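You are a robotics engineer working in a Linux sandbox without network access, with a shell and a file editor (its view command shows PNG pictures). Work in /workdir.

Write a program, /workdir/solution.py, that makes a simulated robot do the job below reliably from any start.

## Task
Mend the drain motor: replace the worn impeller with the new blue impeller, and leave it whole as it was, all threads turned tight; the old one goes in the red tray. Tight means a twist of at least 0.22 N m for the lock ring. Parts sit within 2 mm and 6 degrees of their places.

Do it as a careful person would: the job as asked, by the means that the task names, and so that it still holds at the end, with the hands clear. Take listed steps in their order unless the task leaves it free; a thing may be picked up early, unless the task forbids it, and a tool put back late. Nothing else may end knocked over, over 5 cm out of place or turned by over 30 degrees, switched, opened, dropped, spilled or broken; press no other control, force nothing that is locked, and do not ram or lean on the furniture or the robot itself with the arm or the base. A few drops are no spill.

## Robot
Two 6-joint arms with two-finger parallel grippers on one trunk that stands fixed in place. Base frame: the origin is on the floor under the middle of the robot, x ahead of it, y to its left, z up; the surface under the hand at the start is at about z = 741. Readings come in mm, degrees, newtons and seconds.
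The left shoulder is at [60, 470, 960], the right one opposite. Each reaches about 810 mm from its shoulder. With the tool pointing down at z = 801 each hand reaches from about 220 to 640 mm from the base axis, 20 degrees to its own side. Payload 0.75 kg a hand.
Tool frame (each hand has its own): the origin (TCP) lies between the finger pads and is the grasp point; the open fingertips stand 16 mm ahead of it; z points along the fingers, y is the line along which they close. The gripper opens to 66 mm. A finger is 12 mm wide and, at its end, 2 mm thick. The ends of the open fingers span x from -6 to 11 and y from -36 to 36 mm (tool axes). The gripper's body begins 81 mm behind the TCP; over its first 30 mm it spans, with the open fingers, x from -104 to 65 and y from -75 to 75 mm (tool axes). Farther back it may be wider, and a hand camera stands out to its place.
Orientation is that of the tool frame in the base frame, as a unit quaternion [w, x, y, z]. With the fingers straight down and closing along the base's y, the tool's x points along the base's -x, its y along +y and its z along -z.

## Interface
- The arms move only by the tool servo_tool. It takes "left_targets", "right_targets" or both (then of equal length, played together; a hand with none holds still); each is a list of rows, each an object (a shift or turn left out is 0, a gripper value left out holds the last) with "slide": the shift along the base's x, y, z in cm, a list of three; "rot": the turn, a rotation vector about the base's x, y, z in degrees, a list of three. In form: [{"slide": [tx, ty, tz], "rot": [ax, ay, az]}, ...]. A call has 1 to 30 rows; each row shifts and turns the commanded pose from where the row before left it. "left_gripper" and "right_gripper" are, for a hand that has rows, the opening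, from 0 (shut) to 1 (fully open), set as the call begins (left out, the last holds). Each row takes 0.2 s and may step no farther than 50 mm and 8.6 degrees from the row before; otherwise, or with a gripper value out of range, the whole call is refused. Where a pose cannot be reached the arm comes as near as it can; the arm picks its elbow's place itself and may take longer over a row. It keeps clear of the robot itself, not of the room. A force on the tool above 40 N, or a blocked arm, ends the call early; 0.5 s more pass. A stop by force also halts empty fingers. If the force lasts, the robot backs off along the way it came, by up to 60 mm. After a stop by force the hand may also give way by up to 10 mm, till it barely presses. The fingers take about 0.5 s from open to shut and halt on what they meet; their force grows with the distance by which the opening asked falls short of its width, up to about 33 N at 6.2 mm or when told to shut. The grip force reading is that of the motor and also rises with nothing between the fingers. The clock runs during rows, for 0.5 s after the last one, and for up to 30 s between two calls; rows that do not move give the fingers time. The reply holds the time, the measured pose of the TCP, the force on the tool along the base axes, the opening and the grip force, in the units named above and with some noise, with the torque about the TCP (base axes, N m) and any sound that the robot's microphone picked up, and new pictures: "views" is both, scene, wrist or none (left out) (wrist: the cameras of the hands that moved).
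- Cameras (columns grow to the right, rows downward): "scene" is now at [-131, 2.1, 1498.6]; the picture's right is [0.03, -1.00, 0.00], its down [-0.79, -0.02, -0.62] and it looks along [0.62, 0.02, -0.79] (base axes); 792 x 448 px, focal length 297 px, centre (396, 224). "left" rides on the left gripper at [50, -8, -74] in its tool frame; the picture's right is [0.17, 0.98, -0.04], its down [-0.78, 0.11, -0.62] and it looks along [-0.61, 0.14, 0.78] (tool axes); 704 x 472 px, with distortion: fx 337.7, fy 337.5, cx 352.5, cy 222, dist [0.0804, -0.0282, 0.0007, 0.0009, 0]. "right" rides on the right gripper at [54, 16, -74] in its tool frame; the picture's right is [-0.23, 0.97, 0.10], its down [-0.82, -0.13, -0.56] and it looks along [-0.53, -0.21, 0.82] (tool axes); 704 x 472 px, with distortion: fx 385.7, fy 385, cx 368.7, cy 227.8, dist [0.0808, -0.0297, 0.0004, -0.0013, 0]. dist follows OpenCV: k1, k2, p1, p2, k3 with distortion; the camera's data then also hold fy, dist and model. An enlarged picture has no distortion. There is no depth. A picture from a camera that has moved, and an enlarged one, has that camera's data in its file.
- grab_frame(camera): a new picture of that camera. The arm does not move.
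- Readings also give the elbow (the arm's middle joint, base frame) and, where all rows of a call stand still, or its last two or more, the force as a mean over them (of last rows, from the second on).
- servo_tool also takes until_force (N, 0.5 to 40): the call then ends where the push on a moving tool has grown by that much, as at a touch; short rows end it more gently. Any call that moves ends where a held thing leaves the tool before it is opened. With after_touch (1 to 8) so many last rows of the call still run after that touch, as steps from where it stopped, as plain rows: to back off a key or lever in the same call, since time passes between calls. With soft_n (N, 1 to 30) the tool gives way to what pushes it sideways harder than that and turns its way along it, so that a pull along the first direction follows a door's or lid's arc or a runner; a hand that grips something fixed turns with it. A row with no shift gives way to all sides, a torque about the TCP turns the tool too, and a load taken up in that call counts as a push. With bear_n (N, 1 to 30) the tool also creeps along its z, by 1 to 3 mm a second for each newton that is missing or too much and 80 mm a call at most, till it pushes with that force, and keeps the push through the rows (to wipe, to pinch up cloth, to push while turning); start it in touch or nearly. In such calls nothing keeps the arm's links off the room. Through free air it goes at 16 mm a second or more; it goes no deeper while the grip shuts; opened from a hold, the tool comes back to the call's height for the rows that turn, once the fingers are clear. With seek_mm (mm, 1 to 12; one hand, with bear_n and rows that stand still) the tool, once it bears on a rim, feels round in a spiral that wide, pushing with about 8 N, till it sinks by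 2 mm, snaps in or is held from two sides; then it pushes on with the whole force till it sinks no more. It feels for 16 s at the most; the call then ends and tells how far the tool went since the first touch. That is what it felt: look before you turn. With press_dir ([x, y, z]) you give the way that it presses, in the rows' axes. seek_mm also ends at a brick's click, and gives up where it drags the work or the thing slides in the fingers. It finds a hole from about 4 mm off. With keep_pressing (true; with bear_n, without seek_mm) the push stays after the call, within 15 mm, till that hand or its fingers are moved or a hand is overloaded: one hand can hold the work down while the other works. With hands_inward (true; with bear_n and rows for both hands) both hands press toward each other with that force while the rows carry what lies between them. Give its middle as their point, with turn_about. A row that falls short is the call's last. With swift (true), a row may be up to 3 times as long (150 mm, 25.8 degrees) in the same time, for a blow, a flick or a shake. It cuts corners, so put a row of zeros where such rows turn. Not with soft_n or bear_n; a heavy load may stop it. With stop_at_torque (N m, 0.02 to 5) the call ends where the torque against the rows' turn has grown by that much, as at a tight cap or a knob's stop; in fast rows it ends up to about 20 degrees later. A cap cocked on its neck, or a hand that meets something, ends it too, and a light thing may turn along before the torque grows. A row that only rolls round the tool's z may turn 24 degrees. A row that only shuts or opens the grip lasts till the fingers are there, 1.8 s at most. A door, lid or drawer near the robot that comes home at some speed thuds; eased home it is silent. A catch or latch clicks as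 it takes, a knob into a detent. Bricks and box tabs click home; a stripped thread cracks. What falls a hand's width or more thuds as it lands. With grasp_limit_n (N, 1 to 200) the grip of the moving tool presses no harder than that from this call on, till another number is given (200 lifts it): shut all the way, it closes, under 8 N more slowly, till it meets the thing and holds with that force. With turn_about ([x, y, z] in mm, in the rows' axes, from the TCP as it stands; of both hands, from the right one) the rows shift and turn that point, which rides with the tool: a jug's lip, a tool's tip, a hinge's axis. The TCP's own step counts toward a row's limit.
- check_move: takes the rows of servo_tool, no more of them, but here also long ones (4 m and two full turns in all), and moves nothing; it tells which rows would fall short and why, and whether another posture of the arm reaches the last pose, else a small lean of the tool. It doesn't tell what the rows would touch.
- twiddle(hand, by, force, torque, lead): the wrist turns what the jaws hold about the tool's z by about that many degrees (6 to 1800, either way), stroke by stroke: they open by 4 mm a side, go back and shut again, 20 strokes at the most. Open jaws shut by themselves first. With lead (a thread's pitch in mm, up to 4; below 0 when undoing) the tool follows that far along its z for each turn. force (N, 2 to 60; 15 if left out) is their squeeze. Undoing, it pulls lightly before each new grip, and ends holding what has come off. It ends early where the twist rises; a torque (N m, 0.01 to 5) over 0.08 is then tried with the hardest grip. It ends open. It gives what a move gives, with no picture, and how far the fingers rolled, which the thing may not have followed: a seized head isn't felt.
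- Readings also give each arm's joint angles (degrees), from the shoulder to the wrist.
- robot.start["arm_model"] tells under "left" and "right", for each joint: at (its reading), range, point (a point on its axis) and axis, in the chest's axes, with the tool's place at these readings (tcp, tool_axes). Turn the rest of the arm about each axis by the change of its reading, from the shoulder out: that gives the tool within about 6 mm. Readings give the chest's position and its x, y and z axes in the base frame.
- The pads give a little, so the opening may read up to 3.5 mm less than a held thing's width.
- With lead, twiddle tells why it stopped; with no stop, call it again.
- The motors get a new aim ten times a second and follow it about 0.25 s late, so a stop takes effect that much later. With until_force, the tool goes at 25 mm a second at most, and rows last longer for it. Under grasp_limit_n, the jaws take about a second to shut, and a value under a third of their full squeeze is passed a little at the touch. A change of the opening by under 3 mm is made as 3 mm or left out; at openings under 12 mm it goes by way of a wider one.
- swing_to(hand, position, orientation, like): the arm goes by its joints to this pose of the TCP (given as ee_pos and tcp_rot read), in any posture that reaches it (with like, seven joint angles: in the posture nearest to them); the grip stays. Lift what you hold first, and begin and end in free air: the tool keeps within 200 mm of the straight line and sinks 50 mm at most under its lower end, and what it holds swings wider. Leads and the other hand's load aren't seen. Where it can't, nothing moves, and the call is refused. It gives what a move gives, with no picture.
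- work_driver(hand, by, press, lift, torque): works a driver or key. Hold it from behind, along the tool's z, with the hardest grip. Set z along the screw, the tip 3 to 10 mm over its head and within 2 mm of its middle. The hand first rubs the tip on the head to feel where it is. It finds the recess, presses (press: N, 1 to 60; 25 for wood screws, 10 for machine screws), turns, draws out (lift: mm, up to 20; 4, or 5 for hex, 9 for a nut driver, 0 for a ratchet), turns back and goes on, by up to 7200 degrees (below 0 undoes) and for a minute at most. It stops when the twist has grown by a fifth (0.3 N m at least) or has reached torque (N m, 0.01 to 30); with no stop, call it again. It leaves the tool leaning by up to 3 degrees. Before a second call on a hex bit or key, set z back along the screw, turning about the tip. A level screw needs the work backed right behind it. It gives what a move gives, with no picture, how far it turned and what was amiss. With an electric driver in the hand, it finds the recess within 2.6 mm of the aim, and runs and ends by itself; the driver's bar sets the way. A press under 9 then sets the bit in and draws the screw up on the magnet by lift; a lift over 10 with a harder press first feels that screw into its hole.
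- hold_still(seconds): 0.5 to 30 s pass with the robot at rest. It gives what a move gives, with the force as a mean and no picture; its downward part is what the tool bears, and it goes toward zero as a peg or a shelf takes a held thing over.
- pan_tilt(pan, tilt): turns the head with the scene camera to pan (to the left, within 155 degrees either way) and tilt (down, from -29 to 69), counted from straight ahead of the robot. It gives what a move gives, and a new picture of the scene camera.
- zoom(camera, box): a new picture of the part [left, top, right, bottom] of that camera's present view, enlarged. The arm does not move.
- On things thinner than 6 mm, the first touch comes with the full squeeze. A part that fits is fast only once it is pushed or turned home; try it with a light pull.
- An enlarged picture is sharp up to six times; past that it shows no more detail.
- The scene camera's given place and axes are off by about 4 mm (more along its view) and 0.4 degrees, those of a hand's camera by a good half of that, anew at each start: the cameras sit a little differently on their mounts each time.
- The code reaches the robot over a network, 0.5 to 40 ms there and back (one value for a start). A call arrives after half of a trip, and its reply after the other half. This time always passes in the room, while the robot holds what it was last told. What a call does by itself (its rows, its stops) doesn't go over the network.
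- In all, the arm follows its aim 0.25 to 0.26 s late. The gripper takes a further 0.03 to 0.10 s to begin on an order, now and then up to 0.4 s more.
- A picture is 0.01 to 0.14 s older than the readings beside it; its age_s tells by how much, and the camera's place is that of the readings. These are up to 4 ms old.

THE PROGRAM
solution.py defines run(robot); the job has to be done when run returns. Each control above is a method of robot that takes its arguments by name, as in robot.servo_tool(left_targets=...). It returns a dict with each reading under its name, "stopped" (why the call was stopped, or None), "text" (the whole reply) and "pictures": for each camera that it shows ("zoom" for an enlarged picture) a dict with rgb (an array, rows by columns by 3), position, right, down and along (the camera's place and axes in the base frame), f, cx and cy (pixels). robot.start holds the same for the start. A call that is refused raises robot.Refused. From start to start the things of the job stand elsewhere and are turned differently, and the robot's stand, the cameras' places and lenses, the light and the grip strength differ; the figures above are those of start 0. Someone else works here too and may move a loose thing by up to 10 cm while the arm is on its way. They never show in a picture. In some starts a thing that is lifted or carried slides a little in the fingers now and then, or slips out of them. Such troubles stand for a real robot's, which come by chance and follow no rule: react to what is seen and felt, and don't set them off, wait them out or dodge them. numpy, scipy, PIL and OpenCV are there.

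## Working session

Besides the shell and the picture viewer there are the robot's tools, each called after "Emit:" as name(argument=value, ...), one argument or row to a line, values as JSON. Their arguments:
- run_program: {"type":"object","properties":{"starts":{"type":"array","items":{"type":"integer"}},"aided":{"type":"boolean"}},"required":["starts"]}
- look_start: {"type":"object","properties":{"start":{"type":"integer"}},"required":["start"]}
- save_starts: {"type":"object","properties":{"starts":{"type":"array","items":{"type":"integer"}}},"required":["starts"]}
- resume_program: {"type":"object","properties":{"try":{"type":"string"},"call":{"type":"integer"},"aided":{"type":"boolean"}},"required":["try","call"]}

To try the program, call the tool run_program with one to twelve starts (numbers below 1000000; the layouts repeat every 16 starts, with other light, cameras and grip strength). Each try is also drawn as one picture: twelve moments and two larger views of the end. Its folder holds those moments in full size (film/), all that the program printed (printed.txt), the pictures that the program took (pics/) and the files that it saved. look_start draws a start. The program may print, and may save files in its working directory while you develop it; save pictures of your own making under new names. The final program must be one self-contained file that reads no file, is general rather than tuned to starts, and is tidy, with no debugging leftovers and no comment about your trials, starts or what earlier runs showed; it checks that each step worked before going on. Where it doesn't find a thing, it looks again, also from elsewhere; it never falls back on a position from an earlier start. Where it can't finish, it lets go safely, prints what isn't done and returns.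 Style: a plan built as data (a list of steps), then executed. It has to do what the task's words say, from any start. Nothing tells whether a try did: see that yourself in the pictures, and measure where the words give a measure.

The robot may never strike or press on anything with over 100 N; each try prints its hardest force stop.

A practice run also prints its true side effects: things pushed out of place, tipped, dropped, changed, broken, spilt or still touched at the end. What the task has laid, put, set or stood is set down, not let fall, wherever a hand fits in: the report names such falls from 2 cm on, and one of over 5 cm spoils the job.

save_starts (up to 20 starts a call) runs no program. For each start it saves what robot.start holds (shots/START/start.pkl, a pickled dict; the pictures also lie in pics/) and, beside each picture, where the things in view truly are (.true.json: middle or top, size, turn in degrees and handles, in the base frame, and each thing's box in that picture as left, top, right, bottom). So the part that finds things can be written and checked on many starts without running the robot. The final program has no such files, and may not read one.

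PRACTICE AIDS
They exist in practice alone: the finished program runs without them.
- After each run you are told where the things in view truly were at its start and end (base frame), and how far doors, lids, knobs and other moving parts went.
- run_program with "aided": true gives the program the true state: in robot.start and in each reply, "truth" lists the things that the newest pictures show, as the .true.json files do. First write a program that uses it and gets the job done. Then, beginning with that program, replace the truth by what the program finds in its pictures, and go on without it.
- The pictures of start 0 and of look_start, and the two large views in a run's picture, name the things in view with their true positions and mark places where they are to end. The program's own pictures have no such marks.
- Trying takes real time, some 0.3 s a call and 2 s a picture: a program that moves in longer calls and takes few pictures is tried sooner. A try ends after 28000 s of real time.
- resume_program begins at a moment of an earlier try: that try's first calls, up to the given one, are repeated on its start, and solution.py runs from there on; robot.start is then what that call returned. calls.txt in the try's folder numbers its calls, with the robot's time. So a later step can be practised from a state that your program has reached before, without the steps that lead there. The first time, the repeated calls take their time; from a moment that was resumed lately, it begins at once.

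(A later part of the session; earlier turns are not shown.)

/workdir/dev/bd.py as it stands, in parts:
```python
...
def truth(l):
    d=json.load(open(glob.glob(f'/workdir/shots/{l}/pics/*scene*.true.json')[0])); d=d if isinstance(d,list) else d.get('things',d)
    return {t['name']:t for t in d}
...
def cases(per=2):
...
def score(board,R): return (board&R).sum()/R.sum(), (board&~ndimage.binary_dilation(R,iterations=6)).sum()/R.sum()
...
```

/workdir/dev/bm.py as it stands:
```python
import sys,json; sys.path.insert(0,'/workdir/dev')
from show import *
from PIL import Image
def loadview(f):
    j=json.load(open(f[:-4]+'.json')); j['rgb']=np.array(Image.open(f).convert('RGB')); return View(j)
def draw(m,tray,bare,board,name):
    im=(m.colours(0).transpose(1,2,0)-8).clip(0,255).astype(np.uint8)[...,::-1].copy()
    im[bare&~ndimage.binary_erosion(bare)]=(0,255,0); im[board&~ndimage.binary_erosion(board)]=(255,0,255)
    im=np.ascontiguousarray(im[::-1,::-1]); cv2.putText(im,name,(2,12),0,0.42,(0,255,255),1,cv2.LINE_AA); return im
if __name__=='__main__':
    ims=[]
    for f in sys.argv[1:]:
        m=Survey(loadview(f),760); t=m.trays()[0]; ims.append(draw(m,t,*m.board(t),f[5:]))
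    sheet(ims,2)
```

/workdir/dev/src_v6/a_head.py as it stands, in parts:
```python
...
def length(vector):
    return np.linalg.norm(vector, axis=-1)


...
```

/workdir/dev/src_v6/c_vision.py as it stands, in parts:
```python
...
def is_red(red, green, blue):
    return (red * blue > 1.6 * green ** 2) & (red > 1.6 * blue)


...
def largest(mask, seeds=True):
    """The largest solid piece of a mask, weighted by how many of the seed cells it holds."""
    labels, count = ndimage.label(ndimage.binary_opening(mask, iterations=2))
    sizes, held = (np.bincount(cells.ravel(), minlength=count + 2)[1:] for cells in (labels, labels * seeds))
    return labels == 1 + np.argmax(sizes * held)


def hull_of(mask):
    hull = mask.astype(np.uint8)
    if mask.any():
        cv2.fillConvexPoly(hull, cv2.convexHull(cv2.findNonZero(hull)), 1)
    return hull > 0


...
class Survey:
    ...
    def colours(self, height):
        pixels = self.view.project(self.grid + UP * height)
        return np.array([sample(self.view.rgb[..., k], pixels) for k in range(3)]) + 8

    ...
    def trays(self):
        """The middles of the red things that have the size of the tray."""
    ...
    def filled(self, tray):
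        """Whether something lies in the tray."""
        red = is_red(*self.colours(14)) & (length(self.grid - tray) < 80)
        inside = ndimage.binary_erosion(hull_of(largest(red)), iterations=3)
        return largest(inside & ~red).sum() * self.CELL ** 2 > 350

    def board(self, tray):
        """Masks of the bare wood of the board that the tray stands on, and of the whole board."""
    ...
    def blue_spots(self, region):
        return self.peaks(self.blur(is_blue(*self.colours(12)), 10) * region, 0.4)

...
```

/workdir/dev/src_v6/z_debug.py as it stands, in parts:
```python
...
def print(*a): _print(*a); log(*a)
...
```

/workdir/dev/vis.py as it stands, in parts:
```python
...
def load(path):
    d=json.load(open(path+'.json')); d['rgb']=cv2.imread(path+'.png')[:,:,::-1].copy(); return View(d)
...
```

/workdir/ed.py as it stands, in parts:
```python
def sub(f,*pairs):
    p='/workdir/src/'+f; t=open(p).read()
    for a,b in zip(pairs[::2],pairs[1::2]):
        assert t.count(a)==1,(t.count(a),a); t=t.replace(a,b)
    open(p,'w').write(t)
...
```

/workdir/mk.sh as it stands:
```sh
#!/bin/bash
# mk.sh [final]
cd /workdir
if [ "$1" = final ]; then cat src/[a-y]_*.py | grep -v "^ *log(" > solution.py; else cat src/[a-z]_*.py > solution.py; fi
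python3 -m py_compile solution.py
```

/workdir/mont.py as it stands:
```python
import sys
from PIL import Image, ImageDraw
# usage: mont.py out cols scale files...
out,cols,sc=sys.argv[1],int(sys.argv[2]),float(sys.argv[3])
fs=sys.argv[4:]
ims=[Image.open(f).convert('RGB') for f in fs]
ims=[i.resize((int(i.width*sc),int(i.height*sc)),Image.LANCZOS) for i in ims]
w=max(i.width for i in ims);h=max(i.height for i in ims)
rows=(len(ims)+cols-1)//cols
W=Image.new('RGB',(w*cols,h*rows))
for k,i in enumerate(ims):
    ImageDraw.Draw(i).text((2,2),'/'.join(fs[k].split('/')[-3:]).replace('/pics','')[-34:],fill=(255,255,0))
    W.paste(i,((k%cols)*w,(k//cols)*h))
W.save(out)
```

Emit:
run_program(
  starts=[401613,411212,421602,431200,441601,451203,461604,471205,481606,491207,501608,511209],
)

```text
start 401613: the program ran to its end; ended at 1103 s after 647 calls; force stops 0; side effects: none; picture: runs/079_start401613/film.png
truly, at the start (base frame, mm): drain motor middle [410.0, 37.0, 798.0], turned -118.0 degrees; blue impeller middle [474.0, -167.0, 779.0], turned 167.0 degrees; pump cover middle [410.0, 37.0, 846.0], turned -118.0 degrees; lock ring middle [410.0, 37.0, 832.0], turned -118.0 degrees; scrap top [323.0, -224.0, 766.0], turned 91.0 degrees; red tray middle [323.0, -224.0, 773.0], turned 91.0 degrees; drain motor parts board middle [400.0, -14.0, 762.0], turned -99.0 degrees; drain motor leaflet middle [675.0, -143.0, 884.0], turned -99.0 degrees
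truly, at the end (base frame, mm): drain motor middle [409.0, 37.0, 798.0], turned -119.0 degrees; blue impeller middle [409.0, 37.0, 830.0], turned -156.0 degrees; pump cover middle [409.0, 37.0, 846.0], turned -123.0 degrees; lock ring middle [409.0, 37.0, 832.0], turned -54.0 degrees; worn impeller middle [317.0, -231.0, 783.0], turned -128.0 degrees; scrap top [323.0, -224.0, 766.0], turned 91.0 degrees; red tray middle [323.0, -224.0, 773.0], turned 91.0 degrees
The drain motor is mended.

start 411212: the program ran to its end; ended at 1122 s after 678 calls; force stops 0; side effects: none; picture: runs/079_start411212/film.png
truly, at the start (base frame, mm): drain motor middle [425.0, 3.0, 783.0], turned -89.0 degrees; blue impeller middle [471.0, -171.0, 765.0], turned 171.0 degrees; pump cover middle [425.0, 3.0, 830.0], turned -89.0 degrees; lock ring middle [425.0, 3.0, 816.0], turned -89.0 degrees; scrap top [370.0, -128.0, 753.0], turned -32.0 degrees; red tray middle [370.0, -128.0, 760.0], turned -32.0 degrees; drain motor parts board middle [384.0, 4.0, 748.0], turned -92.0 degrees; drain motor leaflet middle [666.0, -31.0, 871.0], turned -95.0 degrees
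truly, at the end (base frame, mm): drain motor middle [420.0, 9.0, 783.0], turned -93.0 degrees; blue impeller middle [420.0, 8.0, 815.0], turned -151.0 degrees; pump cover middle [420.0, 9.0, 830.0], turned -95.0 degrees; lock ring middle [420.0, 9.0, 816.0], turned 92.0 degrees; worn impeller middle [370.0, -135.0, 769.0], turned -92.0 degrees; scrap top [369.0, -127.0, 753.0], turned -32.0 degrees; red tray middle [369.0, -127.0, 760.0], turned -32.0 degrees
The drain motor is mended.

start 421602: the program ran to its end; ended at 992 s after 590 calls; force stops 0; side effects: none; picture: runs/079_start421602/film.png
truly, at the start (base frame, mm): drain motor middle [365.0, 91.0, 785.0], turned -54.0 degrees; blue impeller middle [516.0, 51.0, 767.0], turned 129.0 degrees; pump cover middle [365.0, 91.0, 832.0], turned -54.0 degrees; lock ring middle [365.0, 91.0, 818.0], turned -54.0 degrees; worn impeller middle [365.0, 91.0, 817.0], turned -54.0 degrees; scrap top [405.0, -123.0, 754.0], turned 114.0 degrees; drain motor parts board middle [389.0, 92.0, 750.0], turned -83.0 degrees; red tray middle [405.0, -123.0, 761.0], turned 114.0 degrees; drain motor leaflet middle [708.0, 47.0, 873.0], turned -84.0 degrees
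truly, at the end (base frame, mm): drain motor middle [362.0, 91.0, 785.0], turned -53.0 degrees; blue impeller middle [363.0, 91.0, 817.0], turned 118.0 degrees; pump cover middle [362.0, 91.0, 832.0], turned -51.0 degrees; lock ring middle [362.0, 91.0, 818.0], turned -108.0 degrees; worn impeller middle [412.0, -119.0, 771.0], turned -71.0 degrees; scrap top [405.0, -123.0, 754.0], turned 114.0 degrees; red tray middle [405.0, -123.0, 761.0], turned 114.0 degrees; drain motor parts board middle [389.0, 92.0, 750.0], turned -83.0 degrees
The drain motor is mended.

start 431200: the program ran to its end; ended at 1011 s after 601 calls; force stops 0; side effects: none; picture: runs/079_start431200/film.png
truly, at the start (base frame, mm): drain motor middle [390.0, 101.0, 786.0], turned -80.0 degrees; blue impeller middle [516.0, -56.0, 768.0], turned -17.0 degrees; pump cover middle [390.0, 101.0, 833.0], turned -80.0 degrees; lock ring middle [390.0, 101.0, 819.0], turned -80.0 degrees; worn impeller middle [390.0, 101.0, 818.0], turned -80.0 degrees; scrap top [388.0, -93.0, 755.0], turned -19.0 degrees; red tray middle [388.0, -93.0, 762.0], turned -19.0 degrees; drain motor parts board middle [381.0, 61.0, 751.0], turned -93.0 degrees; drain motor leaflet middle [705.0, 67.0, 873.0], turned -92.0 degrees
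truly, at the end (base frame, mm): drain motor middle [389.0, 103.0, 786.0], turned -81.0 degrees; blue impeller middle [389.0, 102.0, 818.0], turned 20.0 degrees; pump cover middle [389.0, 103.0, 833.0], turned -81.0 degrees; lock ring middle [389.0, 103.0, 819.0], turned -147.0 degrees; worn impeller middle [390.0, -92.0, 772.0], turned -89.0 degrees; scrap top [388.0, -93.0, 755.0], turned -19.0 degrees; red tray middle [388.0, -93.0, 762.0], turned -19.0 degrees
The drain motor is mended.

start 441601: the program ran to its end; ended at 1143 s after 675 calls; force stops 0; side effects: none; picture: runs/079_start441601/film.png
truly, at the start (base frame, mm): drain motor middle [389.0, 30.0, 798.0], turned -96.0 degrees; blue impeller middle [538.0, -71.0, 780.0], turned -11.0 degrees; pump cover middle [389.0, 30.0, 845.0], turned -96.0 degrees; lock ring middle [389.0, 30.0, 831.0], turned -96.0 degrees; scrap top [378.0, -159.0, 768.0], turned -104.0 degrees; drain motor parts board middle [440.0, 49.0, 763.0], turned -106.0 degrees; red tray middle [378.0, -159.0, 775.0], turned -104.0 degrees; drain motor leaflet middle [744.0, 40.0, 886.0], turned -100.0 degrees
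truly, at the end (base frame, mm): drain motor middle [387.0, 30.0, 798.0], turned -96.0 degrees; blue impeller middle [387.0, 30.0, 829.0], turned 14.0 degrees; pump cover middle [388.0, 30.0, 845.0], turned -97.0 degrees; lock ring middle [387.0, 30.0, 831.0], turned -83.0 degrees; worn impeller middle [384.0, -152.0, 784.0], turned -107.0 degrees; scrap top [378.0, -159.0, 768.0], turned -104.0 degrees; red tray middle [378.0, -159.0, 775.0], turned -104.0 degrees
The drain motor is mended.

start 451203: the program ran to its end; ended at 1038 s after 604 calls; force stops 0; side effects: none; picture: runs/079_start451203/film.png
truly, at the start (base frame, mm): drain motor middle [429.0, 96.0, 786.0], turned -88.0 degrees; blue impeller middle [542.0, -87.0, 764.0], turned -101.0 degrees; pump cover middle [429.0, 96.0, 834.0], turned -88.0 degrees; lock ring middle [429.0, 96.0, 820.0], turned -88.0 degrees; scrap top [346.0, -164.0, 756.0], turned 89.0 degrees; red tray middle [346.0, -164.0, 763.0], turned 89.0 degrees; drain motor parts board middle [386.0, 29.0, 751.0], turned -91.0 degrees
truly, at the end (base frame, mm): drain motor middle [428.0, 97.0, 786.0], turned -90.0 degrees; blue impeller middle [427.0, 97.0, 818.0], turned -80.0 degrees; pump cover middle [428.0, 97.0, 834.0], turned -92.0 degrees; lock ring middle [428.0, 97.0, 820.0], turned 91.0 degrees; worn impeller middle [347.0, -159.0, 772.0], turned -92.0 degrees; scrap top [346.0, -163.0, 756.0], turned 89.0 degrees; red tray middle [346.0, -163.0, 763.0], turned 89.0 degrees
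The drain motor is mended.

start 461604: the program ran to its end; ended at 1014 s after 595 calls; force stops 0; side effects: none; picture: runs/079_start461604/film.png
truly, at the start (base frame, mm): drain motor middle [397.0, 197.0, 799.0], turned -76.0 degrees; blue impeller middle [576.0, -1.0, 781.0], turned 150.0 degrees; pump cover middle [397.0, 197.0, 845.0], turned -76.0 degrees; lock ring middle [397.0, 197.0, 831.0], turned -76.0 degrees; scrap top [433.0, -13.0, 769.0], turned -174.0 degrees; red tray middle [433.0, -13.0, 776.0], turned -174.0 degrees; drain motor parts board middle [444.0, 189.0, 765.0], turned -86.0 degrees
truly, at the end (base frame, mm): drain motor middle [395.0, 196.0, 799.0], turned -77.0 degrees; blue impeller middle [395.0, 196.0, 830.0], turned -174.0 degrees; pump cover middle [394.0, 196.0, 845.0], turned -87.0 degrees; lock ring middle [395.0, 196.0, 831.0], turned -87.0 degrees; worn impeller middle [438.0, -10.0, 785.0], turned -85.0 degrees; scrap top [433.0, -13.0, 769.0], turned -174.0 degrees; drain motor parts board middle [444.0, 189.0, 765.0], turned -86.0 degrees
The drain motor is mended.

start 471205: the program ran to its end; ended at 1108 s after 642 calls; force stops 0; side effects: none; picture: runs/079_start471205/film.png
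truly, at the start (base frame, mm): drain motor middle [437.0, 121.0, 782.0], turned -148.0 degrees; blue impeller middle [566.0, -77.0, 763.0], turned -19.0 degrees; pump cover middle [437.0, 121.0, 831.0], turned -148.0 degrees; lock ring middle [437.0, 121.0, 816.0], turned -148.0 degrees; scrap top [401.0, -61.0, 750.0], turned 164.0 degrees; red tray middle [401.0, -61.0, 757.0], turned 164.0 degrees; drain motor parts board middle [472.0, 149.0, 746.0], turned -95.0 degrees
truly, at the end (base frame, mm): drain motor middle [433.0, 124.0, 782.0], turned -149.0 degrees; blue impeller middle [433.0, 124.0, 815.0], turned 16.0 degrees; pump cover middle [433.0, 124.0, 831.0], turned -151.0 degrees; lock ring middle [433.0, 124.0, 816.0], turned -121.0 degrees; worn impeller middle [404.0, -55.0, 767.0], turned -162.0 degrees; scrap top [401.0, -60.0, 750.0], turned 164.0 degrees; drain motor parts board middle [472.0, 150.0, 746.0], turned -95.0 degrees
truly, parts that move: brown carton left bottom flap turns from 90 (shut) to 0 (open) degrees: 0 at the start, 0 to 0 on the way, 0 at the end
The drain motor is mended.

start 481606: the program ran to its end; ended at 1080 s after 652 calls; force stops 0; side effects: none; picture: runs/079_start481606/film.png
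truly, at the start (base frame, mm): drain motor middle [419.0, 71.0, 788.0], turned -95.0 degrees; blue impeller middle [504.0, -54.0, 770.0], turned 156.0 degrees; pump cover middle [419.0, 71.0, 835.0], turned -95.0 degrees; lock ring middle [419.0, 71.0, 821.0], turned -95.0 degrees; worn impeller middle [419.0, 71.0, 820.0], turned -95.0 degrees; scrap top [411.0, -136.0, 757.0], turned 121.0 degrees; red tray middle [411.0, -136.0, 764.0], turned 121.0 degrees; drain motor parts board middle [359.0, 65.0, 753.0], turned -84.0 degrees; drain motor leaflet middle [685.0, -42.0, 875.0], turned -83.0 degrees
truly, at the end (base frame, mm): drain motor middle [414.0, 71.0, 788.0], turned -94.0 degrees; blue impeller middle [415.0, 71.0, 820.0], turned -167.0 degrees; pump cover middle [415.0, 71.0, 835.0], turned -94.0 degrees; lock ring middle [414.0, 71.0, 821.0], turned 61.0 degrees; worn impeller middle [409.0, -136.0, 774.0], turned -112.0 degrees; scrap top [411.0, -135.0, 757.0], turned 121.0 degrees; red tray middle [411.0, -135.0, 764.0], turned 121.0 degrees
The drain motor is mended.

start 491207: the program ran to its end; ended at 1040 s after 634 calls; force stops 0; side effects: none; picture: runs/079_start491207/film.png
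truly, at the start (base frame, mm): drain motor middle [408.0, 80.0, 788.0], turned -73.0 degrees; blue impeller middle [558.0, 50.0, 766.0], turned -22.0 degrees; pump cover middle [408.0, 80.0, 835.0], turned -73.0 degrees; lock ring middle [408.0, 80.0, 821.0], turned -73.0 degrees; scrap top [366.0, -63.0, 758.0], turned -10.0 degrees; red tray middle [366.0, -63.0, 765.0], turned -10.0 degrees; drain motor parts board middle [412.0, 116.0, 753.0], turned -99.0 degrees; drain motor leaflet middle [724.0, 63.0, 876.0], turned -106.0 degrees
truly, at the end (base frame, mm): drain motor middle [408.0, 80.0, 788.0], turned -75.0 degrees; blue impeller middle [409.0, 80.0, 820.0], turned -32.0 degrees; pump cover middle [408.0, 80.0, 835.0], turned -73.0 degrees; lock ring middle [408.0, 80.0, 821.0], turned 117.0 degrees; worn impeller middle [364.0, -65.0, 774.0], turned -93.0 degrees; scrap top [366.0, -64.0, 758.0], turned -10.0 degrees; drain motor parts board middle [412.0, 116.0, 753.0], turned -99.0 degrees
The drain motor is mended.

start 501608: the program ran to its end; ended at 1343 s after 810 calls; force stops 0; side effects: none; picture: runs/079_start501608/film.png
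truly, at the start (base frame, mm): drain motor middle [398.0, 170.0, 787.0], turned -47.0 degrees; blue impeller middle [538.0, -63.0, 765.0], turned -11.0 degrees; pump cover middle [398.0, 170.0, 832.0], turned -47.0 degrees; lock ring middle [398.0, 170.0, 819.0], turned -47.0 degrees; worn impeller middle [398.0, 170.0, 817.0], turned -47.0 degrees; scrap top [362.0, -70.0, 757.0], turned -178.0 degrees; red tray middle [362.0, -70.0, 764.0], turned -178.0 degrees; drain motor parts board middle [400.0, 90.0, 753.0], turned -96.0 degrees; drain motor leaflet middle [721.0, 5.0, 876.0], turned -97.0 degrees
truly, at the end (base frame, mm): drain motor middle [394.0, 169.0, 787.0], turned -49.0 degrees; blue impeller middle [394.0, 169.0, 817.0], turned 14.0 degrees; pump cover middle [394.0, 169.0, 832.0], turned -52.0 degrees; lock ring middle [394.0, 169.0, 819.0], turned 99.0 degrees; worn impeller middle [364.0, -66.0, 773.0], turned -64.0 degrees; scrap top [362.0, -70.0, 757.0], turned -178.0 degrees; drain motor parts board middle [400.0, 90.0, 753.0], turned -96.0 degrees; red tray middle [362.0, -70.0, 764.0], turned -178.0 degrees
Trouble in 'lay the worn impeller in the red tray': the worn impeller is not in the tray
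Trouble in 'lay the worn impeller in the red tray': the worn impeller is not in the tray
Trouble in 'lay the worn impeller in the red tray': the worn impeller is not in the tray
The drain motor is mended.

start 511209: the program ran to its end; ended at 966 s after 584 calls; force stops 0; side effects: none; picture: runs/079_start511209/film.png
truly, at the start (base frame, mm): drain motor middle [325.0, 179.0, 796.0], turned -81.0 degrees; blue impeller middle [562.0, -14.0, 773.0], turned 10.0 degrees; pump cover middle [325.0, 179.0, 843.0], turned -81.0 degrees; lock ring middle [325.0, 179.0, 829.0], turned -81.0 degrees; scrap top [447.0, -59.0, 765.0], turned -113.0 degrees; drain motor parts board middle [358.0, 152.0, 761.0], turned -76.0 degrees; red tray middle [447.0, -59.0, 772.0], turned -113.0 degrees; drain motor leaflet middle [669.0, 161.0, 883.0], turned -73.0 degrees
truly, at the end (base frame, mm): drain motor middle [309.0, 189.0, 796.0], turned -93.0 degrees; blue impeller middle [309.0, 189.0, 827.0], turned 3.0 degrees; pump cover middle [308.0, 189.0, 843.0], turned -92.0 degrees; lock ring middle [309.0, 189.0, 829.0], turned -122.0 degrees; worn impeller middle [453.0, -62.0, 781.0], turned -86.0 degrees; scrap top [447.0, -59.0, 765.0], turned -113.0 degrees; drain motor parts board middle [358.0, 153.0, 761.0], turned -76.0 degrees
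The drain motor is mended.
```

```bash
cd /workdir && ls runs/079_start501608/pics | grep png | tr '\n' ' ' | cut -c1-1500; python3 mont.py pics/r501608.png 4 0.5 $(ls runs/079_start501608/pics/*.png | grep -v scene | sed -n 20,35p)
```

```text
000_left.png 000_right.png 000_scene.png 006_scene.png 007_zoom.png 012_left.png 014_left.png 016_left.png 020_left.png 023_left.png 027_left.png 033_scene.png 034_zoom.png 035_scene.png 036_zoom.png 042_left.png 060_left.png 075_left.png 091_left.png 109_left.png 122_left.png 143_left.png 153_left.png 171_left.png 186_left.png 192_left.png 196_scene.png 197_zoom.png 201_left.png 205_scene.png 206_zoom.png 210_left.png 214_scene.png 215_zoom.png 219_scene.png 220_zoom.png 239_left.png 243_left.png 245_left.png 254_left.png 259_left.png 263_scene.png 264_zoom.png 268_left.png 272_scene.png 273_zoom.png 277_left.png 281_scene.png 282_zoom.png 286_scene.png 287_zoom.png 307_left.png 311_left.png 313_left.png 320_left.png 326_left.png 330_scene.png 331_zoom.png 335_left.png 339_scene.png 340_zoom.png 344_left.png 348_scene.png 349_zoom.png 353_scene.png 354_zoom.png 372_left.png 377_left.png 379_left.png 384_left.png 389_left.png 393_scene.png 394_zoom.png 398_left.png 411_scene.png 412_zoom.png 413_scene.png 414_zoom.png 418_right.png 420_right.png 425_right.png 449_left.png 451_left.png 456_left.png 461_left.png 492_left.png 498_left.png 500_left.png 505_left.png 510_left.png 531_left.png 536_left.png 538_left.png 543_left.png 548_left.png 553_left.png 568_left.png 570_left.png 635_left.png 699_left.png 765_left.png 828_left.png 849_left.png 859_left.png 
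```

View /workdir/pics/r501608.png

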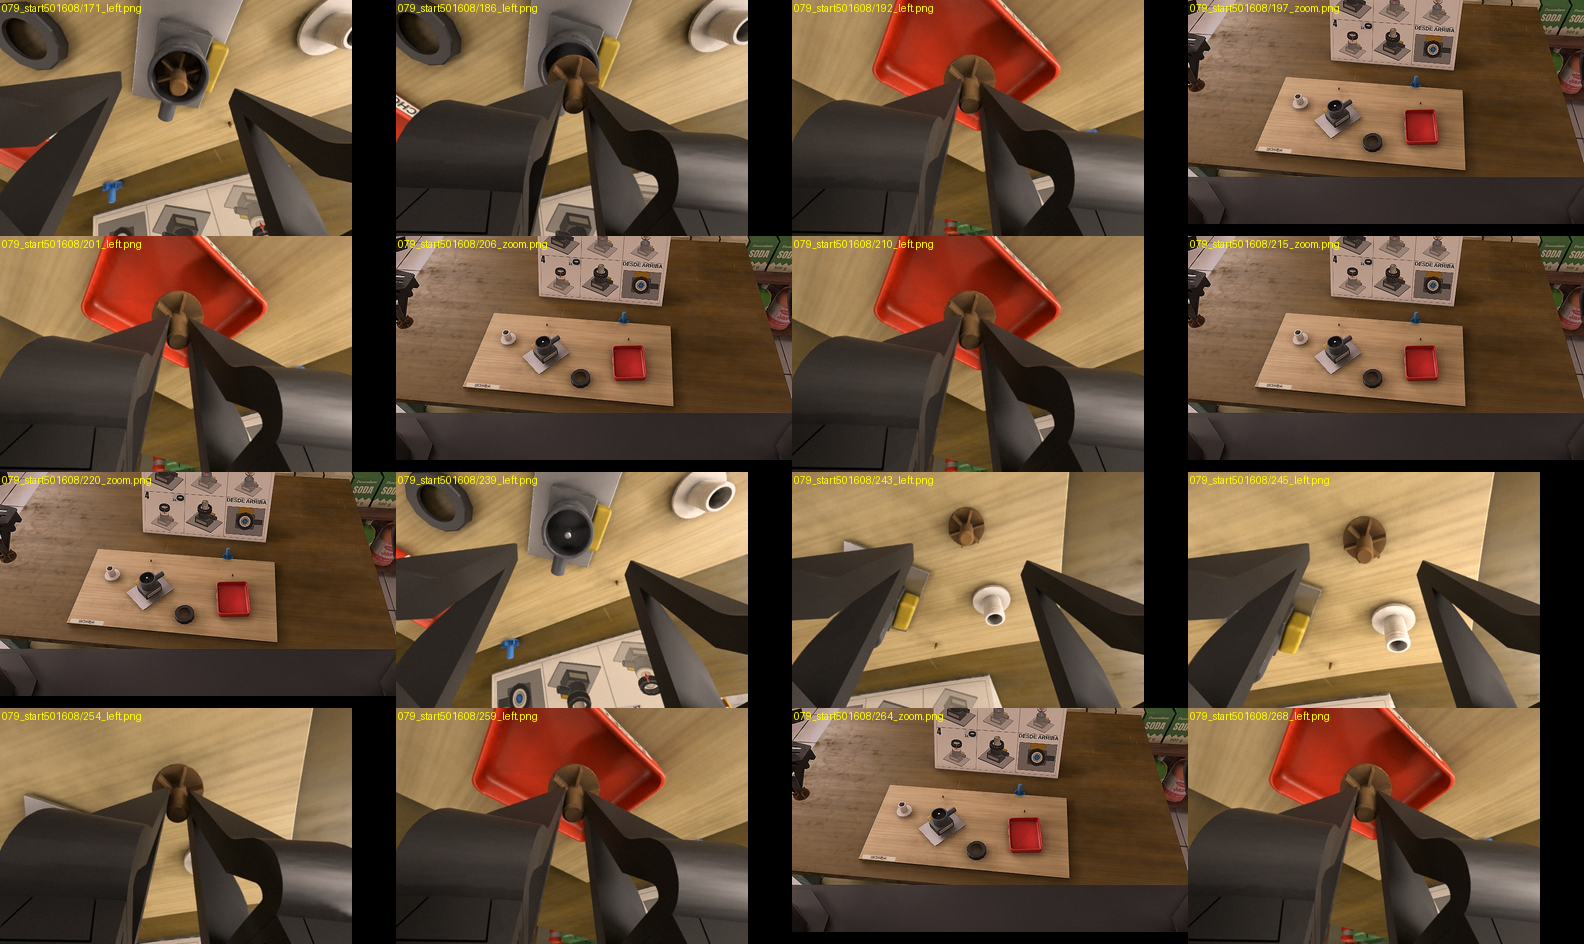

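```bash
cd /workdir && cat > dev/rd.py <<'E'
import sys; sys.path.insert(0,'/workdir/dev')
from bd import *
s={}
for d in sorted(glob.glob('/workdir/runs/0[3-9]*_start*')): s.setdefault(d.split('start')[1],[]).append(d)
rows=[]
for k,ds in s.items():
    t=np.array(truth(int(k)%16)['red tray']['centre'],float)
    for d in ds[::-1]:
        best=None
        for j in glob.glob(d+'/pics/*_left.json')+glob.glob(d+'/pics/*_right.json'):
            c=json.load(open(j)); p=np.array(c['position']); a=np.array(c['along'])
            if not 90<p[2]-t[2]<175: continue
            e=length((p+a*(t[2]+25-p[2])/a[2]-t)[:2])
            if e<45 and (not best or e<best[0]): best=e,j
        if not best: continue
        im=loadview(best[1][:-5]+'.png').rgb; r,g,b=im.transpose(2,0,1)
        m=ndimage.binary_erosion(largest((r+8)>2.1*(g+8)),iterations=12)
        if m.sum()<8000: print('small',d,m.sum()); continue
        w=(g>0.62*r)&(r>b*1.15)&(g>70)
        f=lambda o:((r+o)*(b+o)/(g+o+1e-3)**2)
        rows.append((k,np.median(im[m],0),is_red(r,g,b)[m].mean(),is_red(r+8,g+8,b+8)[m].mean(),np.percentile(f(8)[m],10),np.percentile(((r+8)/(g+8))[m],10),np.percentile(((r+8)/(g+8))[w],50),np.percentile(f(8)[w],90))); break
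rows.sort(key=lambda r:r[4])
for r in rows[:8]+rows[-3:]: print(r[0],r[1],np.array(r[2:]))
A=np.array([r[2:] for r in rows]);print(len(A),A.min(0),A.max(0))
E
timeout 570 python3 dev/rd.py; grep -n "is_red\|is_blue" src/*.py | cut -c1-150
```

```text
501608 [152.97  43.92  22.94] [0.72 0.85 1.49 2.76 1.22 1.02]
41 [122.36  38.2   22.12] [0.87 0.99 1.72 2.4  1.18 0.96]
976011 [76.51 18.21  7.44] [0.69 0.99 1.75 2.72 1.14 0.88]
58 [158.73  43.52  28.61] [0.93 1.   1.87 2.56 1.15 0.92]
12 [124.23  42.21  31.75] [1.   1.   1.92 2.4  1.18 0.93]
55 [99.58 30.42 19.67] [0.99 1.   1.97 2.56 1.2  0.96]
47 [113.63  38.34  32.32] [1.   1.   2.06 2.29 1.16 1.07]
32 [93.59 30.1  24.54] [1.   1.   2.07 2.33 1.15 1.  ]
36 [115.22  25.82  36.1 ] [1.   1.   4.2  3.34 1.23 1.02]
14 [134.9   26.91  42.45] [1.   1.   4.54 3.39 1.2  0.97]
212 [118.17  24.65  37.82] [1.   1.   4.75 3.51 1.18 0.92]
102 [0.69 0.85 1.49 2.29 1.05 0.83] [1.   1.   4.75 3.58 1.34 1.47]
src/c_vision.py:3:def is_red(red, green, blue):
src/c_vision.py:7:def is_blue(red, green, blue):
src/c_vision.py:195:        red = is_red(*self.colours(14)) & (length(self.grid - tray) < 80)
src/c_vision.py:211:        return self.peaks(self.blur(is_blue(*self.colours(12)), 10) * region, 0.4)
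src/e_job.py:212:            return view.share(is_blue, pose.place(np.outer(range(5, 30), UP))) > 0.3
src/e_job.py:586:            if self.see_held(arm).share(is_red, floor + around) > 0.8:
```

```bash
cd /workdir && PYTHONPATH=. python3 - <<'E'
from ed import *
sub('c_vision.py','''    return (red * blue > 1.6 * green ** 2) & (red > 1.6 * blue)''','''    return ((red * blue > 1.6 * green ** 2) | (red > 2.5 * green)) & (red > 1.6 * blue)''')
E
cat > dev/fl.py <<'E'
import sys; sys.path.insert(0,'/workdir/dev')
from bd import *
def old(red,green,blue): return (red * blue > 1.6 * green ** 2) & (red > 1.6 * blue)
def area(m,t,fn):
    red = fn(*m.colours(14)) & (length(m.grid - t) < 80)
    inside = ndimage.binary_erosion(hull_of(largest(red)), iterations=3)
    return largest(inside & ~red).sum() * 4
R=[(f,area(m,t,old),area(m,t,is_red)) for f,m,t,_ in cases()]
for k in (1,2):
    a=np.array([r[k] for r in R]); print('empty max',np.sort(a[a<=350])[-5:],'filled min',np.sort(a[a>350])[:5],(a>350).sum())
print([r for r in R if (r[1]>350)!=(r[2]>350)])
E
(timeout 500 python3 dev/rd.py | sed -n '1,3p;$p') & timeout 500 python3 dev/fl.py | tail -3; wait
```

```text
501608 [152.97  43.92  22.94] [1.   1.   1.49 2.76 1.22 1.02]
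41 [122.36  38.2   22.12] [1.   1.   1.72 2.4  1.18 0.96]
976011 [76.51 18.21  7.44] [1.   0.99 1.75 2.72 1.14 0.88]
102 [1.   0.99 1.49 2.29 1.05 0.83] [1.   1.   4.75 3.58 1.34 1.47]
empty max [0 0 0 0 0] filled min [888 948 952 956 964] 136
empty max [0 0 0 0 0] filled min [888 948 952 956 964] 136
[]
```

```bash
cd /workdir && cat > dev/cast.py <<'E'
import sys; sys.path.insert(0,'/workdir/dev')
from bd import *
from collections import Counter
C=Counter();n=0
casts={'warm':(1.1,1,.87),'cool':(.9,1,1.13),'dark':(.6,.6,.6),'bright':(1.3,1.3,1.3)}
for i,(f,m,t,R) in enumerate(cases()):
    if (i//2)%2!=int(sys.argv[1]): continue
    first=int(f.split('/')[-1][:3])<10; T=truth(int(f.split('start')[1].split('/')[0])%16)
    rgb=m.view.rgb.copy(); full=m.filled(t); n+=1
    for k,c in casts.items():
        m.view.rgb=(rgb*c).clip(0,255).astype(np.float32)
        ts=m.trays()
        if not ts or length(ts[0]-t)>8: C[k,'tray']+=1; continue
        if m.filled(ts[0])!=full: C[k,'filled']+=1
        b=m.board(ts[0]); s=score(b[1],R)
        if s[0]<0.7 or s[1]>0.1: C[k,'board']+=1
        if first and 'blue impeller' in T:
            bl=m.blue_spots(ndimage.distance_transform_edt(~b[1])*2<45)
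            if not bl or length((bl[0]-T['blue impeller']['centre'])[:2])>30: C[k,'blue']+=1
print(n,dict(C))
E
(timeout 560 python3 dev/cast.py 0 | tail -1) & timeout 560 python3 dev/cast.py 1 | tail -1; wait
```

```text
144 {}
146 {('cool', 'blue'): 2, ('bright', 'board'): 1}
```

```bash
cd /workdir && ./mk.sh final && cp solution.py dev/final_v7.py && cp -r src dev/src_v7 && diff dev/final_v6.py solution.py; awk 'length>120' solution.py; grep -nE "log\(|truth|open\(" solution.py | grep -v np.log
```

```text
248c248
<     return (red * blue > 1.6 * green ** 2) & (red > 1.6 * blue)
---
>     return ((red * blue > 1.6 * green ** 2) | (red > 2.5 * green)) & (red > 1.6 * blue)
```

Emit:
run_program(
  starts=[601610,611211,621612,631213,641614,651215,661608,671209,681600,691201,701602,711203],
)

```text
start 601610: the program ran to its end; ended at 1149 s after 701 calls; force stops 0; side effects: none; picture: runs/080_start601610/film.png
truly, at the start (base frame, mm): drain motor middle [446.0, 67.0, 785.0], turned -96.0 degrees; blue impeller middle [554.0, -214.0, 766.0], turned 103.0 degrees; pump cover middle [446.0, 67.0, 832.0], turned -96.0 degrees; lock ring middle [446.0, 67.0, 818.0], turned -96.0 degrees; scrap top [385.0, -177.0, 753.0], turned 63.0 degrees; red tray middle [385.0, -177.0, 760.0], turned 63.0 degrees; drain motor parts board middle [485.0, -6.0, 749.0], turned -103.0 degrees
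truly, at the end (base frame, mm): drain motor middle [445.0, 66.0, 785.0], turned -101.0 degrees; blue impeller middle [445.0, 66.0, 817.0], turned 133.0 degrees; pump cover middle [444.0, 66.0, 832.0], turned -94.0 degrees; lock ring middle [445.0, 66.0, 818.0], turned 10.0 degrees; worn impeller middle [393.0, -173.0, 770.0], turned -110.0 degrees; scrap top [385.0, -177.0, 753.0], turned 63.0 degrees; red tray middle [385.0, -177.0, 760.0], turned 63.0 degrees
The drain motor is mended.

start 611211: the program ran to its end; ended at 1107 s after 659 calls; force stops 0; side effects: none; picture: runs/080_start611211/film.png
truly, at the start (base frame, mm): drain motor middle [352.0, 206.0, 801.0], turned -127.0 degrees; blue impeller middle [500.0, -27.0, 782.0], turned -162.0 degrees; pump cover middle [352.0, 206.0, 850.0], turned -127.0 degrees; lock ring middle [352.0, 206.0, 835.0], turned -127.0 degrees; scrap top [369.0, -29.0, 769.0], turned 126.0 degrees; red tray middle [369.0, -29.0, 776.0], turned 126.0 degrees; drain motor parts board middle [393.0, 175.0, 764.0], turned -82.0 degrees
truly, at the end (base frame, mm): drain motor middle [345.0, 211.0, 801.0], turned -123.0 degrees; blue impeller middle [345.0, 211.0, 834.0], turned -122.0 degrees; pump cover middle [344.0, 211.0, 850.0], turned -119.0 degrees; lock ring middle [345.0, 211.0, 835.0], turned -129.0 degrees; worn impeller middle [374.0, -35.0, 786.0], turned -143.0 degrees; scrap top [369.0, -29.0, 769.0], turned 126.0 degrees; drain motor parts board middle [393.0, 175.0, 764.0], turned -82.0 degrees
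The drain motor is mended.

start 621612: the program ran to its end; ended at 1113 s after 669 calls; force stops 0; side effects: none; picture: runs/080_start621612/film.png
truly, at the start (base frame, mm): drain motor middle [425.0, 3.0, 783.0], turned -89.0 degrees; blue impeller middle [471.0, -171.0, 765.0], turned 171.0 degrees; pump cover middle [425.0, 3.0, 830.0], turned -89.0 degrees; lock ring middle [425.0, 3.0, 816.0], turned -89.0 degrees; scrap top [370.0, -128.0, 753.0], turned -32.0 degrees; red tray middle [370.0, -128.0, 760.0], turned -32.0 degrees; drain motor parts board middle [384.0, 4.0, 748.0], turned -92.0 degrees; drain motor leaflet middle [666.0, -31.0, 871.0], turned -95.0 degrees
truly, at the end (base frame, mm): drain motor middle [422.0, 6.0, 783.0], turned -90.0 degrees; blue impeller middle [422.0, 6.0, 815.0], turned -153.0 degrees; pump cover middle [422.0, 6.0, 830.0], turned -88.0 degrees; lock ring middle [422.0, 6.0, 816.0], turned 95.0 degrees; worn impeller middle [374.0, -126.0, 769.0], turned -88.0 degrees; scrap top [369.0, -127.0, 753.0], turned -32.0 degrees; red tray middle [369.0, -127.0, 760.0], turned -32.0 degrees
The drain motor is mended.

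start 631213: the program ran to its end; ended at 1094 s after 638 calls; force stops 0; side effects: none; picture: runs/080_start631213/film.png
truly, at the start (base frame, mm): drain motor middle [410.0, 37.0, 798.0], turned -118.0 degrees; blue impeller middle [474.0, -167.0, 779.0], turned 167.0 degrees; pump cover middle [410.0, 37.0, 846.0], turned -118.0 degrees; lock ring middle [410.0, 37.0, 832.0], turned -118.0 degrees; scrap top [323.0, -224.0, 766.0], turned 91.0 degrees; red tray middle [323.0, -224.0, 773.0], turned 91.0 degrees; drain motor parts board middle [400.0, -14.0, 762.0], turned -99.0 degrees; drain motor leaflet middle [675.0, -143.0, 884.0], turned -99.0 degrees
truly, at the end (base frame, mm): drain motor middle [404.0, 39.0, 798.0], turned -120.0 degrees; blue impeller middle [405.0, 39.0, 830.0], turned -158.0 degrees; pump cover middle [404.0, 39.0, 846.0], turned -121.0 degrees; lock ring middle [404.0, 39.0, 832.0], turned -55.0 degrees; worn impeller middle [321.0, -226.0, 783.0], turned -131.0 degrees; scrap top [323.0, -224.0, 766.0], turned 91.0 degrees; red tray middle [323.0, -224.0, 773.0], turned 91.0 degrees
The drain motor is mended.

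start 641614: the program ran to its end; ended at 963 s after 587 calls; force stops 0; side effects: none; picture: runs/080_start641614/film.png
truly, at the start (base frame, mm): drain motor middle [421.0, 207.0, 798.0], turned -105.0 degrees; blue impeller middle [477.0, 131.0, 780.0], turned 140.0 degrees; pump cover middle [421.0, 207.0, 844.0], turned -105.0 degrees; lock ring middle [421.0, 207.0, 830.0], turned -105.0 degrees; worn impeller middle [421.0, 207.0, 829.0], turned -105.0 degrees; scrap top [381.0, 76.0, 768.0], turned 93.0 degrees; red tray middle [381.0, 76.0, 775.0], turned 93.0 degrees; drain motor parts board middle [360.0, 242.0, 764.0], turned -75.0 degrees; drain motor leaflet middle [613.0, 356.0, 887.0], turned -71.0 degrees
truly, at the end (base frame, mm): drain motor middle [421.0, 206.0, 798.0], turned -106.0 degrees; blue impeller middle [421.0, 206.0, 829.0], turned 143.0 degrees; pump cover middle [421.0, 206.0, 844.0], turned -107.0 degrees; lock ring middle [421.0, 206.0, 830.0], turned -122.0 degrees; worn impeller middle [385.0, 77.0, 784.0], turned -119.0 degrees; scrap top [382.0, 76.0, 768.0], turned 93.0 degrees; drain motor parts board middle [360.0, 241.0, 764.0], turned -75.0 degrees; drain motor leaflet middle [613.0, 356.0, 887.0], turned -71.0 degrees; red tray middle [382.0, 76.0, 775.0], turned 93.0 degrees
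The drain motor is mended.

start 651215: the program ran to its end; ended at 1117 s after 658 calls; force stops 0; side effects: none; picture: runs/080_start651215/film.png
truly, at the start (base frame, mm): drain motor middle [453.0, 111.0, 785.0], turned -118.0 degrees; blue impeller middle [617.0, 104.0, 767.0], turned 61.0 degrees; pump cover middle [453.0, 111.0, 833.0], turned -118.0 degrees; lock ring middle [453.0, 111.0, 819.0], turned -118.0 degrees; scrap top [477.0, -61.0, 754.0], turned 8.0 degrees; red tray middle [477.0, -61.0, 761.0], turned 8.0 degrees; drain motor parts board middle [475.0, 135.0, 749.0], turned -81.0 degrees
truly, at the end (base frame, mm): drain motor middle [442.0, 122.0, 785.0], turned -120.0 degrees; blue impeller middle [442.0, 121.0, 818.0], turned 53.0 degrees; pump cover middle [442.0, 121.0, 833.0], turned -122.0 degrees; lock ring middle [442.0, 122.0, 819.0], turned -101.0 degrees; worn impeller middle [473.0, -59.0, 771.0], turned -127.0 degrees; scrap top [476.0, -60.0, 754.0], turned 8.0 degrees; drain motor parts board middle [475.0, 135.0, 749.0], turned -81.0 degrees
The drain motor is mended.

start 661608: the program ran to its end; ended at 1099 s after 668 calls; force stops 0; side effects: none; picture: runs/080_start661608/film.png
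truly, at the start (base frame, mm): drain motor middle [398.0, 170.0, 787.0], turned -47.0 degrees; blue impeller middle [538.0, -63.0, 765.0], turned -11.0 degrees; pump cover middle [398.0, 170.0, 832.0], turned -47.0 degrees; lock ring middle [398.0, 170.0, 819.0], turned -47.0 degrees; worn impeller middle [398.0, 170.0, 817.0], turned -47.0 degrees; scrap top [362.0, -70.0, 757.0], turned -178.0 degrees; red tray middle [362.0, -70.0, 764.0], turned -178.0 degrees; drain motor parts board middle [400.0, 90.0, 753.0], turned -96.0 degrees; drain motor leaflet middle [721.0, 5.0, 876.0], turned -97.0 degrees
truly, at the end (base frame, mm): drain motor middle [393.0, 173.0, 787.0], turned -51.0 degrees; blue impeller middle [393.0, 173.0, 817.0], turned 13.0 degrees; pump cover middle [393.0, 173.0, 832.0], turned -60.0 degrees; lock ring middle [393.0, 173.0, 819.0], turned 68.0 degrees; worn impeller middle [364.0, -67.0, 773.0], turned -60.0 degrees; scrap top [362.0, -70.0, 757.0], turned -178.0 degrees; drain motor parts board middle [400.0, 90.0, 753.0], turned -96.0 degrees; red tray middle [362.0, -70.0, 764.0], turned -178.0 degrees
The drain motor is mended.

start 671209: the program ran to its end; ended at 1010 s after 615 calls; force stops 0; side effects: none; picture: runs/080_start671209/film.png
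truly, at the start (base frame, mm): drain motor middle [325.0, 179.0, 796.0], turned -81.0 degrees; blue impeller middle [562.0, -14.0, 773.0], turned 10.0 degrees; pump cover middle [325.0, 179.0, 843.0], turned -81.0 degrees; lock ring middle [325.0, 179.0, 829.0], turned -81.0 degrees; scrap top [447.0, -59.0, 765.0], turned -113.0 degrees; red tray middle [447.0, -59.0, 772.0], turned -113.0 degrees; drain motor parts board middle [358.0, 152.0, 761.0], turned -76.0 degrees; drain motor leaflet middle [669.0, 161.0, 883.0], turned -73.0 degrees
truly, at the end (base frame, mm): drain motor middle [322.0, 182.0, 796.0], turned -83.0 degrees; blue impeller middle [322.0, 181.0, 827.0], turned 9.0 degrees; pump cover middle [322.0, 181.0, 843.0], turned -93.0 degrees; lock ring middle [322.0, 182.0, 829.0], turned -112.0 degrees; worn impeller middle [454.0, -62.0, 781.0], turned -84.0 degrees; scrap top [447.0, -59.0, 765.0], turned -113.0 degrees; drain motor parts board middle [358.0, 153.0, 761.0], turned -76.0 degrees
The drain motor is mended.

start 681600: the program ran to its end; ended at 996 s after 590 calls; force stops 0; side effects: none; picture: runs/080_start681600/film.png
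truly, at the start (base frame, mm): drain motor middle [390.0, 101.0, 786.0], turned -80.0 degrees; blue impeller middle [516.0, -56.0, 768.0], turned -17.0 degrees; pump cover middle [390.0, 101.0, 833.0], turned -80.0 degrees; lock ring middle [390.0, 101.0, 819.0], turned -80.0 degrees; worn impeller middle [390.0, 101.0, 818.0], turned -80.0 degrees; scrap top [388.0, -94.0, 755.0], turned -19.0 degrees; drain motor parts board middle [381.0, 61.0, 751.0], turned -93.0 degrees; red tray middle [388.0, -94.0, 762.0], turned -19.0 degrees; drain motor leaflet middle [705.0, 67.0, 873.0], turned -92.0 degrees
truly, at the end (base frame, mm): drain motor middle [389.0, 103.0, 786.0], turned -81.0 degrees; blue impeller middle [389.0, 103.0, 818.0], turned 25.0 degrees; pump cover middle [388.0, 103.0, 833.0], turned -80.0 degrees; lock ring middle [389.0, 103.0, 819.0], turned -147.0 degrees; worn impeller middle [389.0, -88.0, 772.0], turned -94.0 degrees; scrap top [388.0, -93.0, 755.0], turned -19.0 degrees; red tray middle [388.0, -93.0, 762.0], turned -19.0 degrees
The drain motor is mended.

start 691201: the program ran to its end; ended at 1156 s after 668 calls; force stops 0; side effects: none; picture: runs/080_start691201/film.png
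truly, at the start (base frame, mm): drain motor middle [389.0, 30.0, 798.0], turned -96.0 degrees; blue impeller middle [538.0, -71.0, 780.0], turned -11.0 degrees; pump cover middle [389.0, 30.0, 845.0], turned -96.0 degrees; lock ring middle [389.0, 30.0, 831.0], turned -96.0 degrees; worn impeller middle [389.0, 30.0, 829.0], turned -96.0 degrees; scrap top [378.0, -160.0, 768.0], turned -104.0 degrees; drain motor parts board middle [440.0, 49.0, 763.0], turned -106.0 degrees; red tray middle [378.0, -160.0, 775.0], turned -104.0 degrees
truly, at the end (base frame, mm): drain motor middle [385.0, 33.0, 798.0], turned -97.0 degrees; blue impeller middle [385.0, 33.0, 829.0], turned 24.0 degrees; pump cover middle [386.0, 33.0, 845.0], turned -99.0 degrees; lock ring middle [385.0, 33.0, 831.0], turned -84.0 degrees; worn impeller middle [381.0, -157.0, 784.0], turned -109.0 degrees; scrap top [378.0, -159.0, 768.0], turned -104.0 degrees; red tray middle [378.0, -159.0, 775.0], turned -104.0 degrees
The drain motor is mended.

start 701602: the program ran to its end; ended at 1055 s after 648 calls; force stops 0; side effects: none; picture: runs/080_start701602/film.png
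truly, at the start (base frame, mm): drain motor middle [365.0, 91.0, 785.0], turned -54.0 degrees; blue impeller middle [516.0, 51.0, 767.0], turned 129.0 degrees; pump cover middle [365.0, 91.0, 832.0], turned -54.0 degrees; lock ring middle [365.0, 91.0, 818.0], turned -54.0 degrees; worn impeller middle [365.0, 91.0, 817.0], turned -54.0 degrees; scrap top [405.0, -123.0, 754.0], turned 114.0 degrees; drain motor parts board middle [389.0, 92.0, 750.0], turned -83.0 degrees; red tray middle [405.0, -123.0, 761.0], turned 114.0 degrees; drain motor leaflet middle [708.0, 47.0, 873.0], turned -84.0 degrees
truly, at the end (base frame, mm): drain motor middle [361.0, 89.0, 785.0], turned -52.0 degrees; blue impeller middle [361.0, 89.0, 817.0], turned 119.0 degrees; pump cover middle [361.0, 89.0, 832.0], turned -56.0 degrees; lock ring middle [361.0, 89.0, 818.0], turned -123.0 degrees; worn impeller middle [412.0, -120.0, 771.0], turned -71.0 degrees; scrap top [405.0, -123.0, 754.0], turned 114.0 degrees; red tray middle [405.0, -123.0, 761.0], turned 114.0 degrees; drain motor parts board middle [389.0, 92.0, 750.0], turned -83.0 degrees
The drain motor is mended.

start 711203: the program ran to its end; ended at 1023 s after 616 calls; force stops 0; side effects: none; picture: runs/080_start711203/film.png
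truly, at the start (base frame, mm): drain motor middle [429.0, 96.0, 786.0], turned -88.0 degrees; blue impeller middle [542.0, -87.0, 764.0], turned -101.0 degrees; pump cover middle [429.0, 96.0, 834.0], turned -88.0 degrees; lock ring middle [429.0, 96.0, 820.0], turned -88.0 degrees; scrap top [346.0, -164.0, 756.0], turned 89.0 degrees; red tray middle [346.0, -164.0, 763.0], turned 89.0 degrees; drain motor parts board middle [387.0, 29.0, 751.0], turned -91.0 degrees; drain motor leaflet middle [692.0, 108.0, 874.0], turned -87.0 degrees
truly, at the end (base frame, mm): drain motor middle [425.0, 99.0, 786.0], turned -91.0 degrees; blue impeller middle [425.0, 99.0, 818.0], turned -62.0 degrees; pump cover middle [425.0, 99.0, 834.0], turned -93.0 degrees; lock ring middle [425.0, 99.0, 820.0], turned -164.0 degrees; worn impeller middle [344.0, -171.0, 772.0], turned -109.0 degrees; scrap top [346.0, -163.0, 756.0], turned 89.0 degrees; red tray middle [346.0, -163.0, 763.0], turned 89.0 degrees
The drain motor is mended.
```

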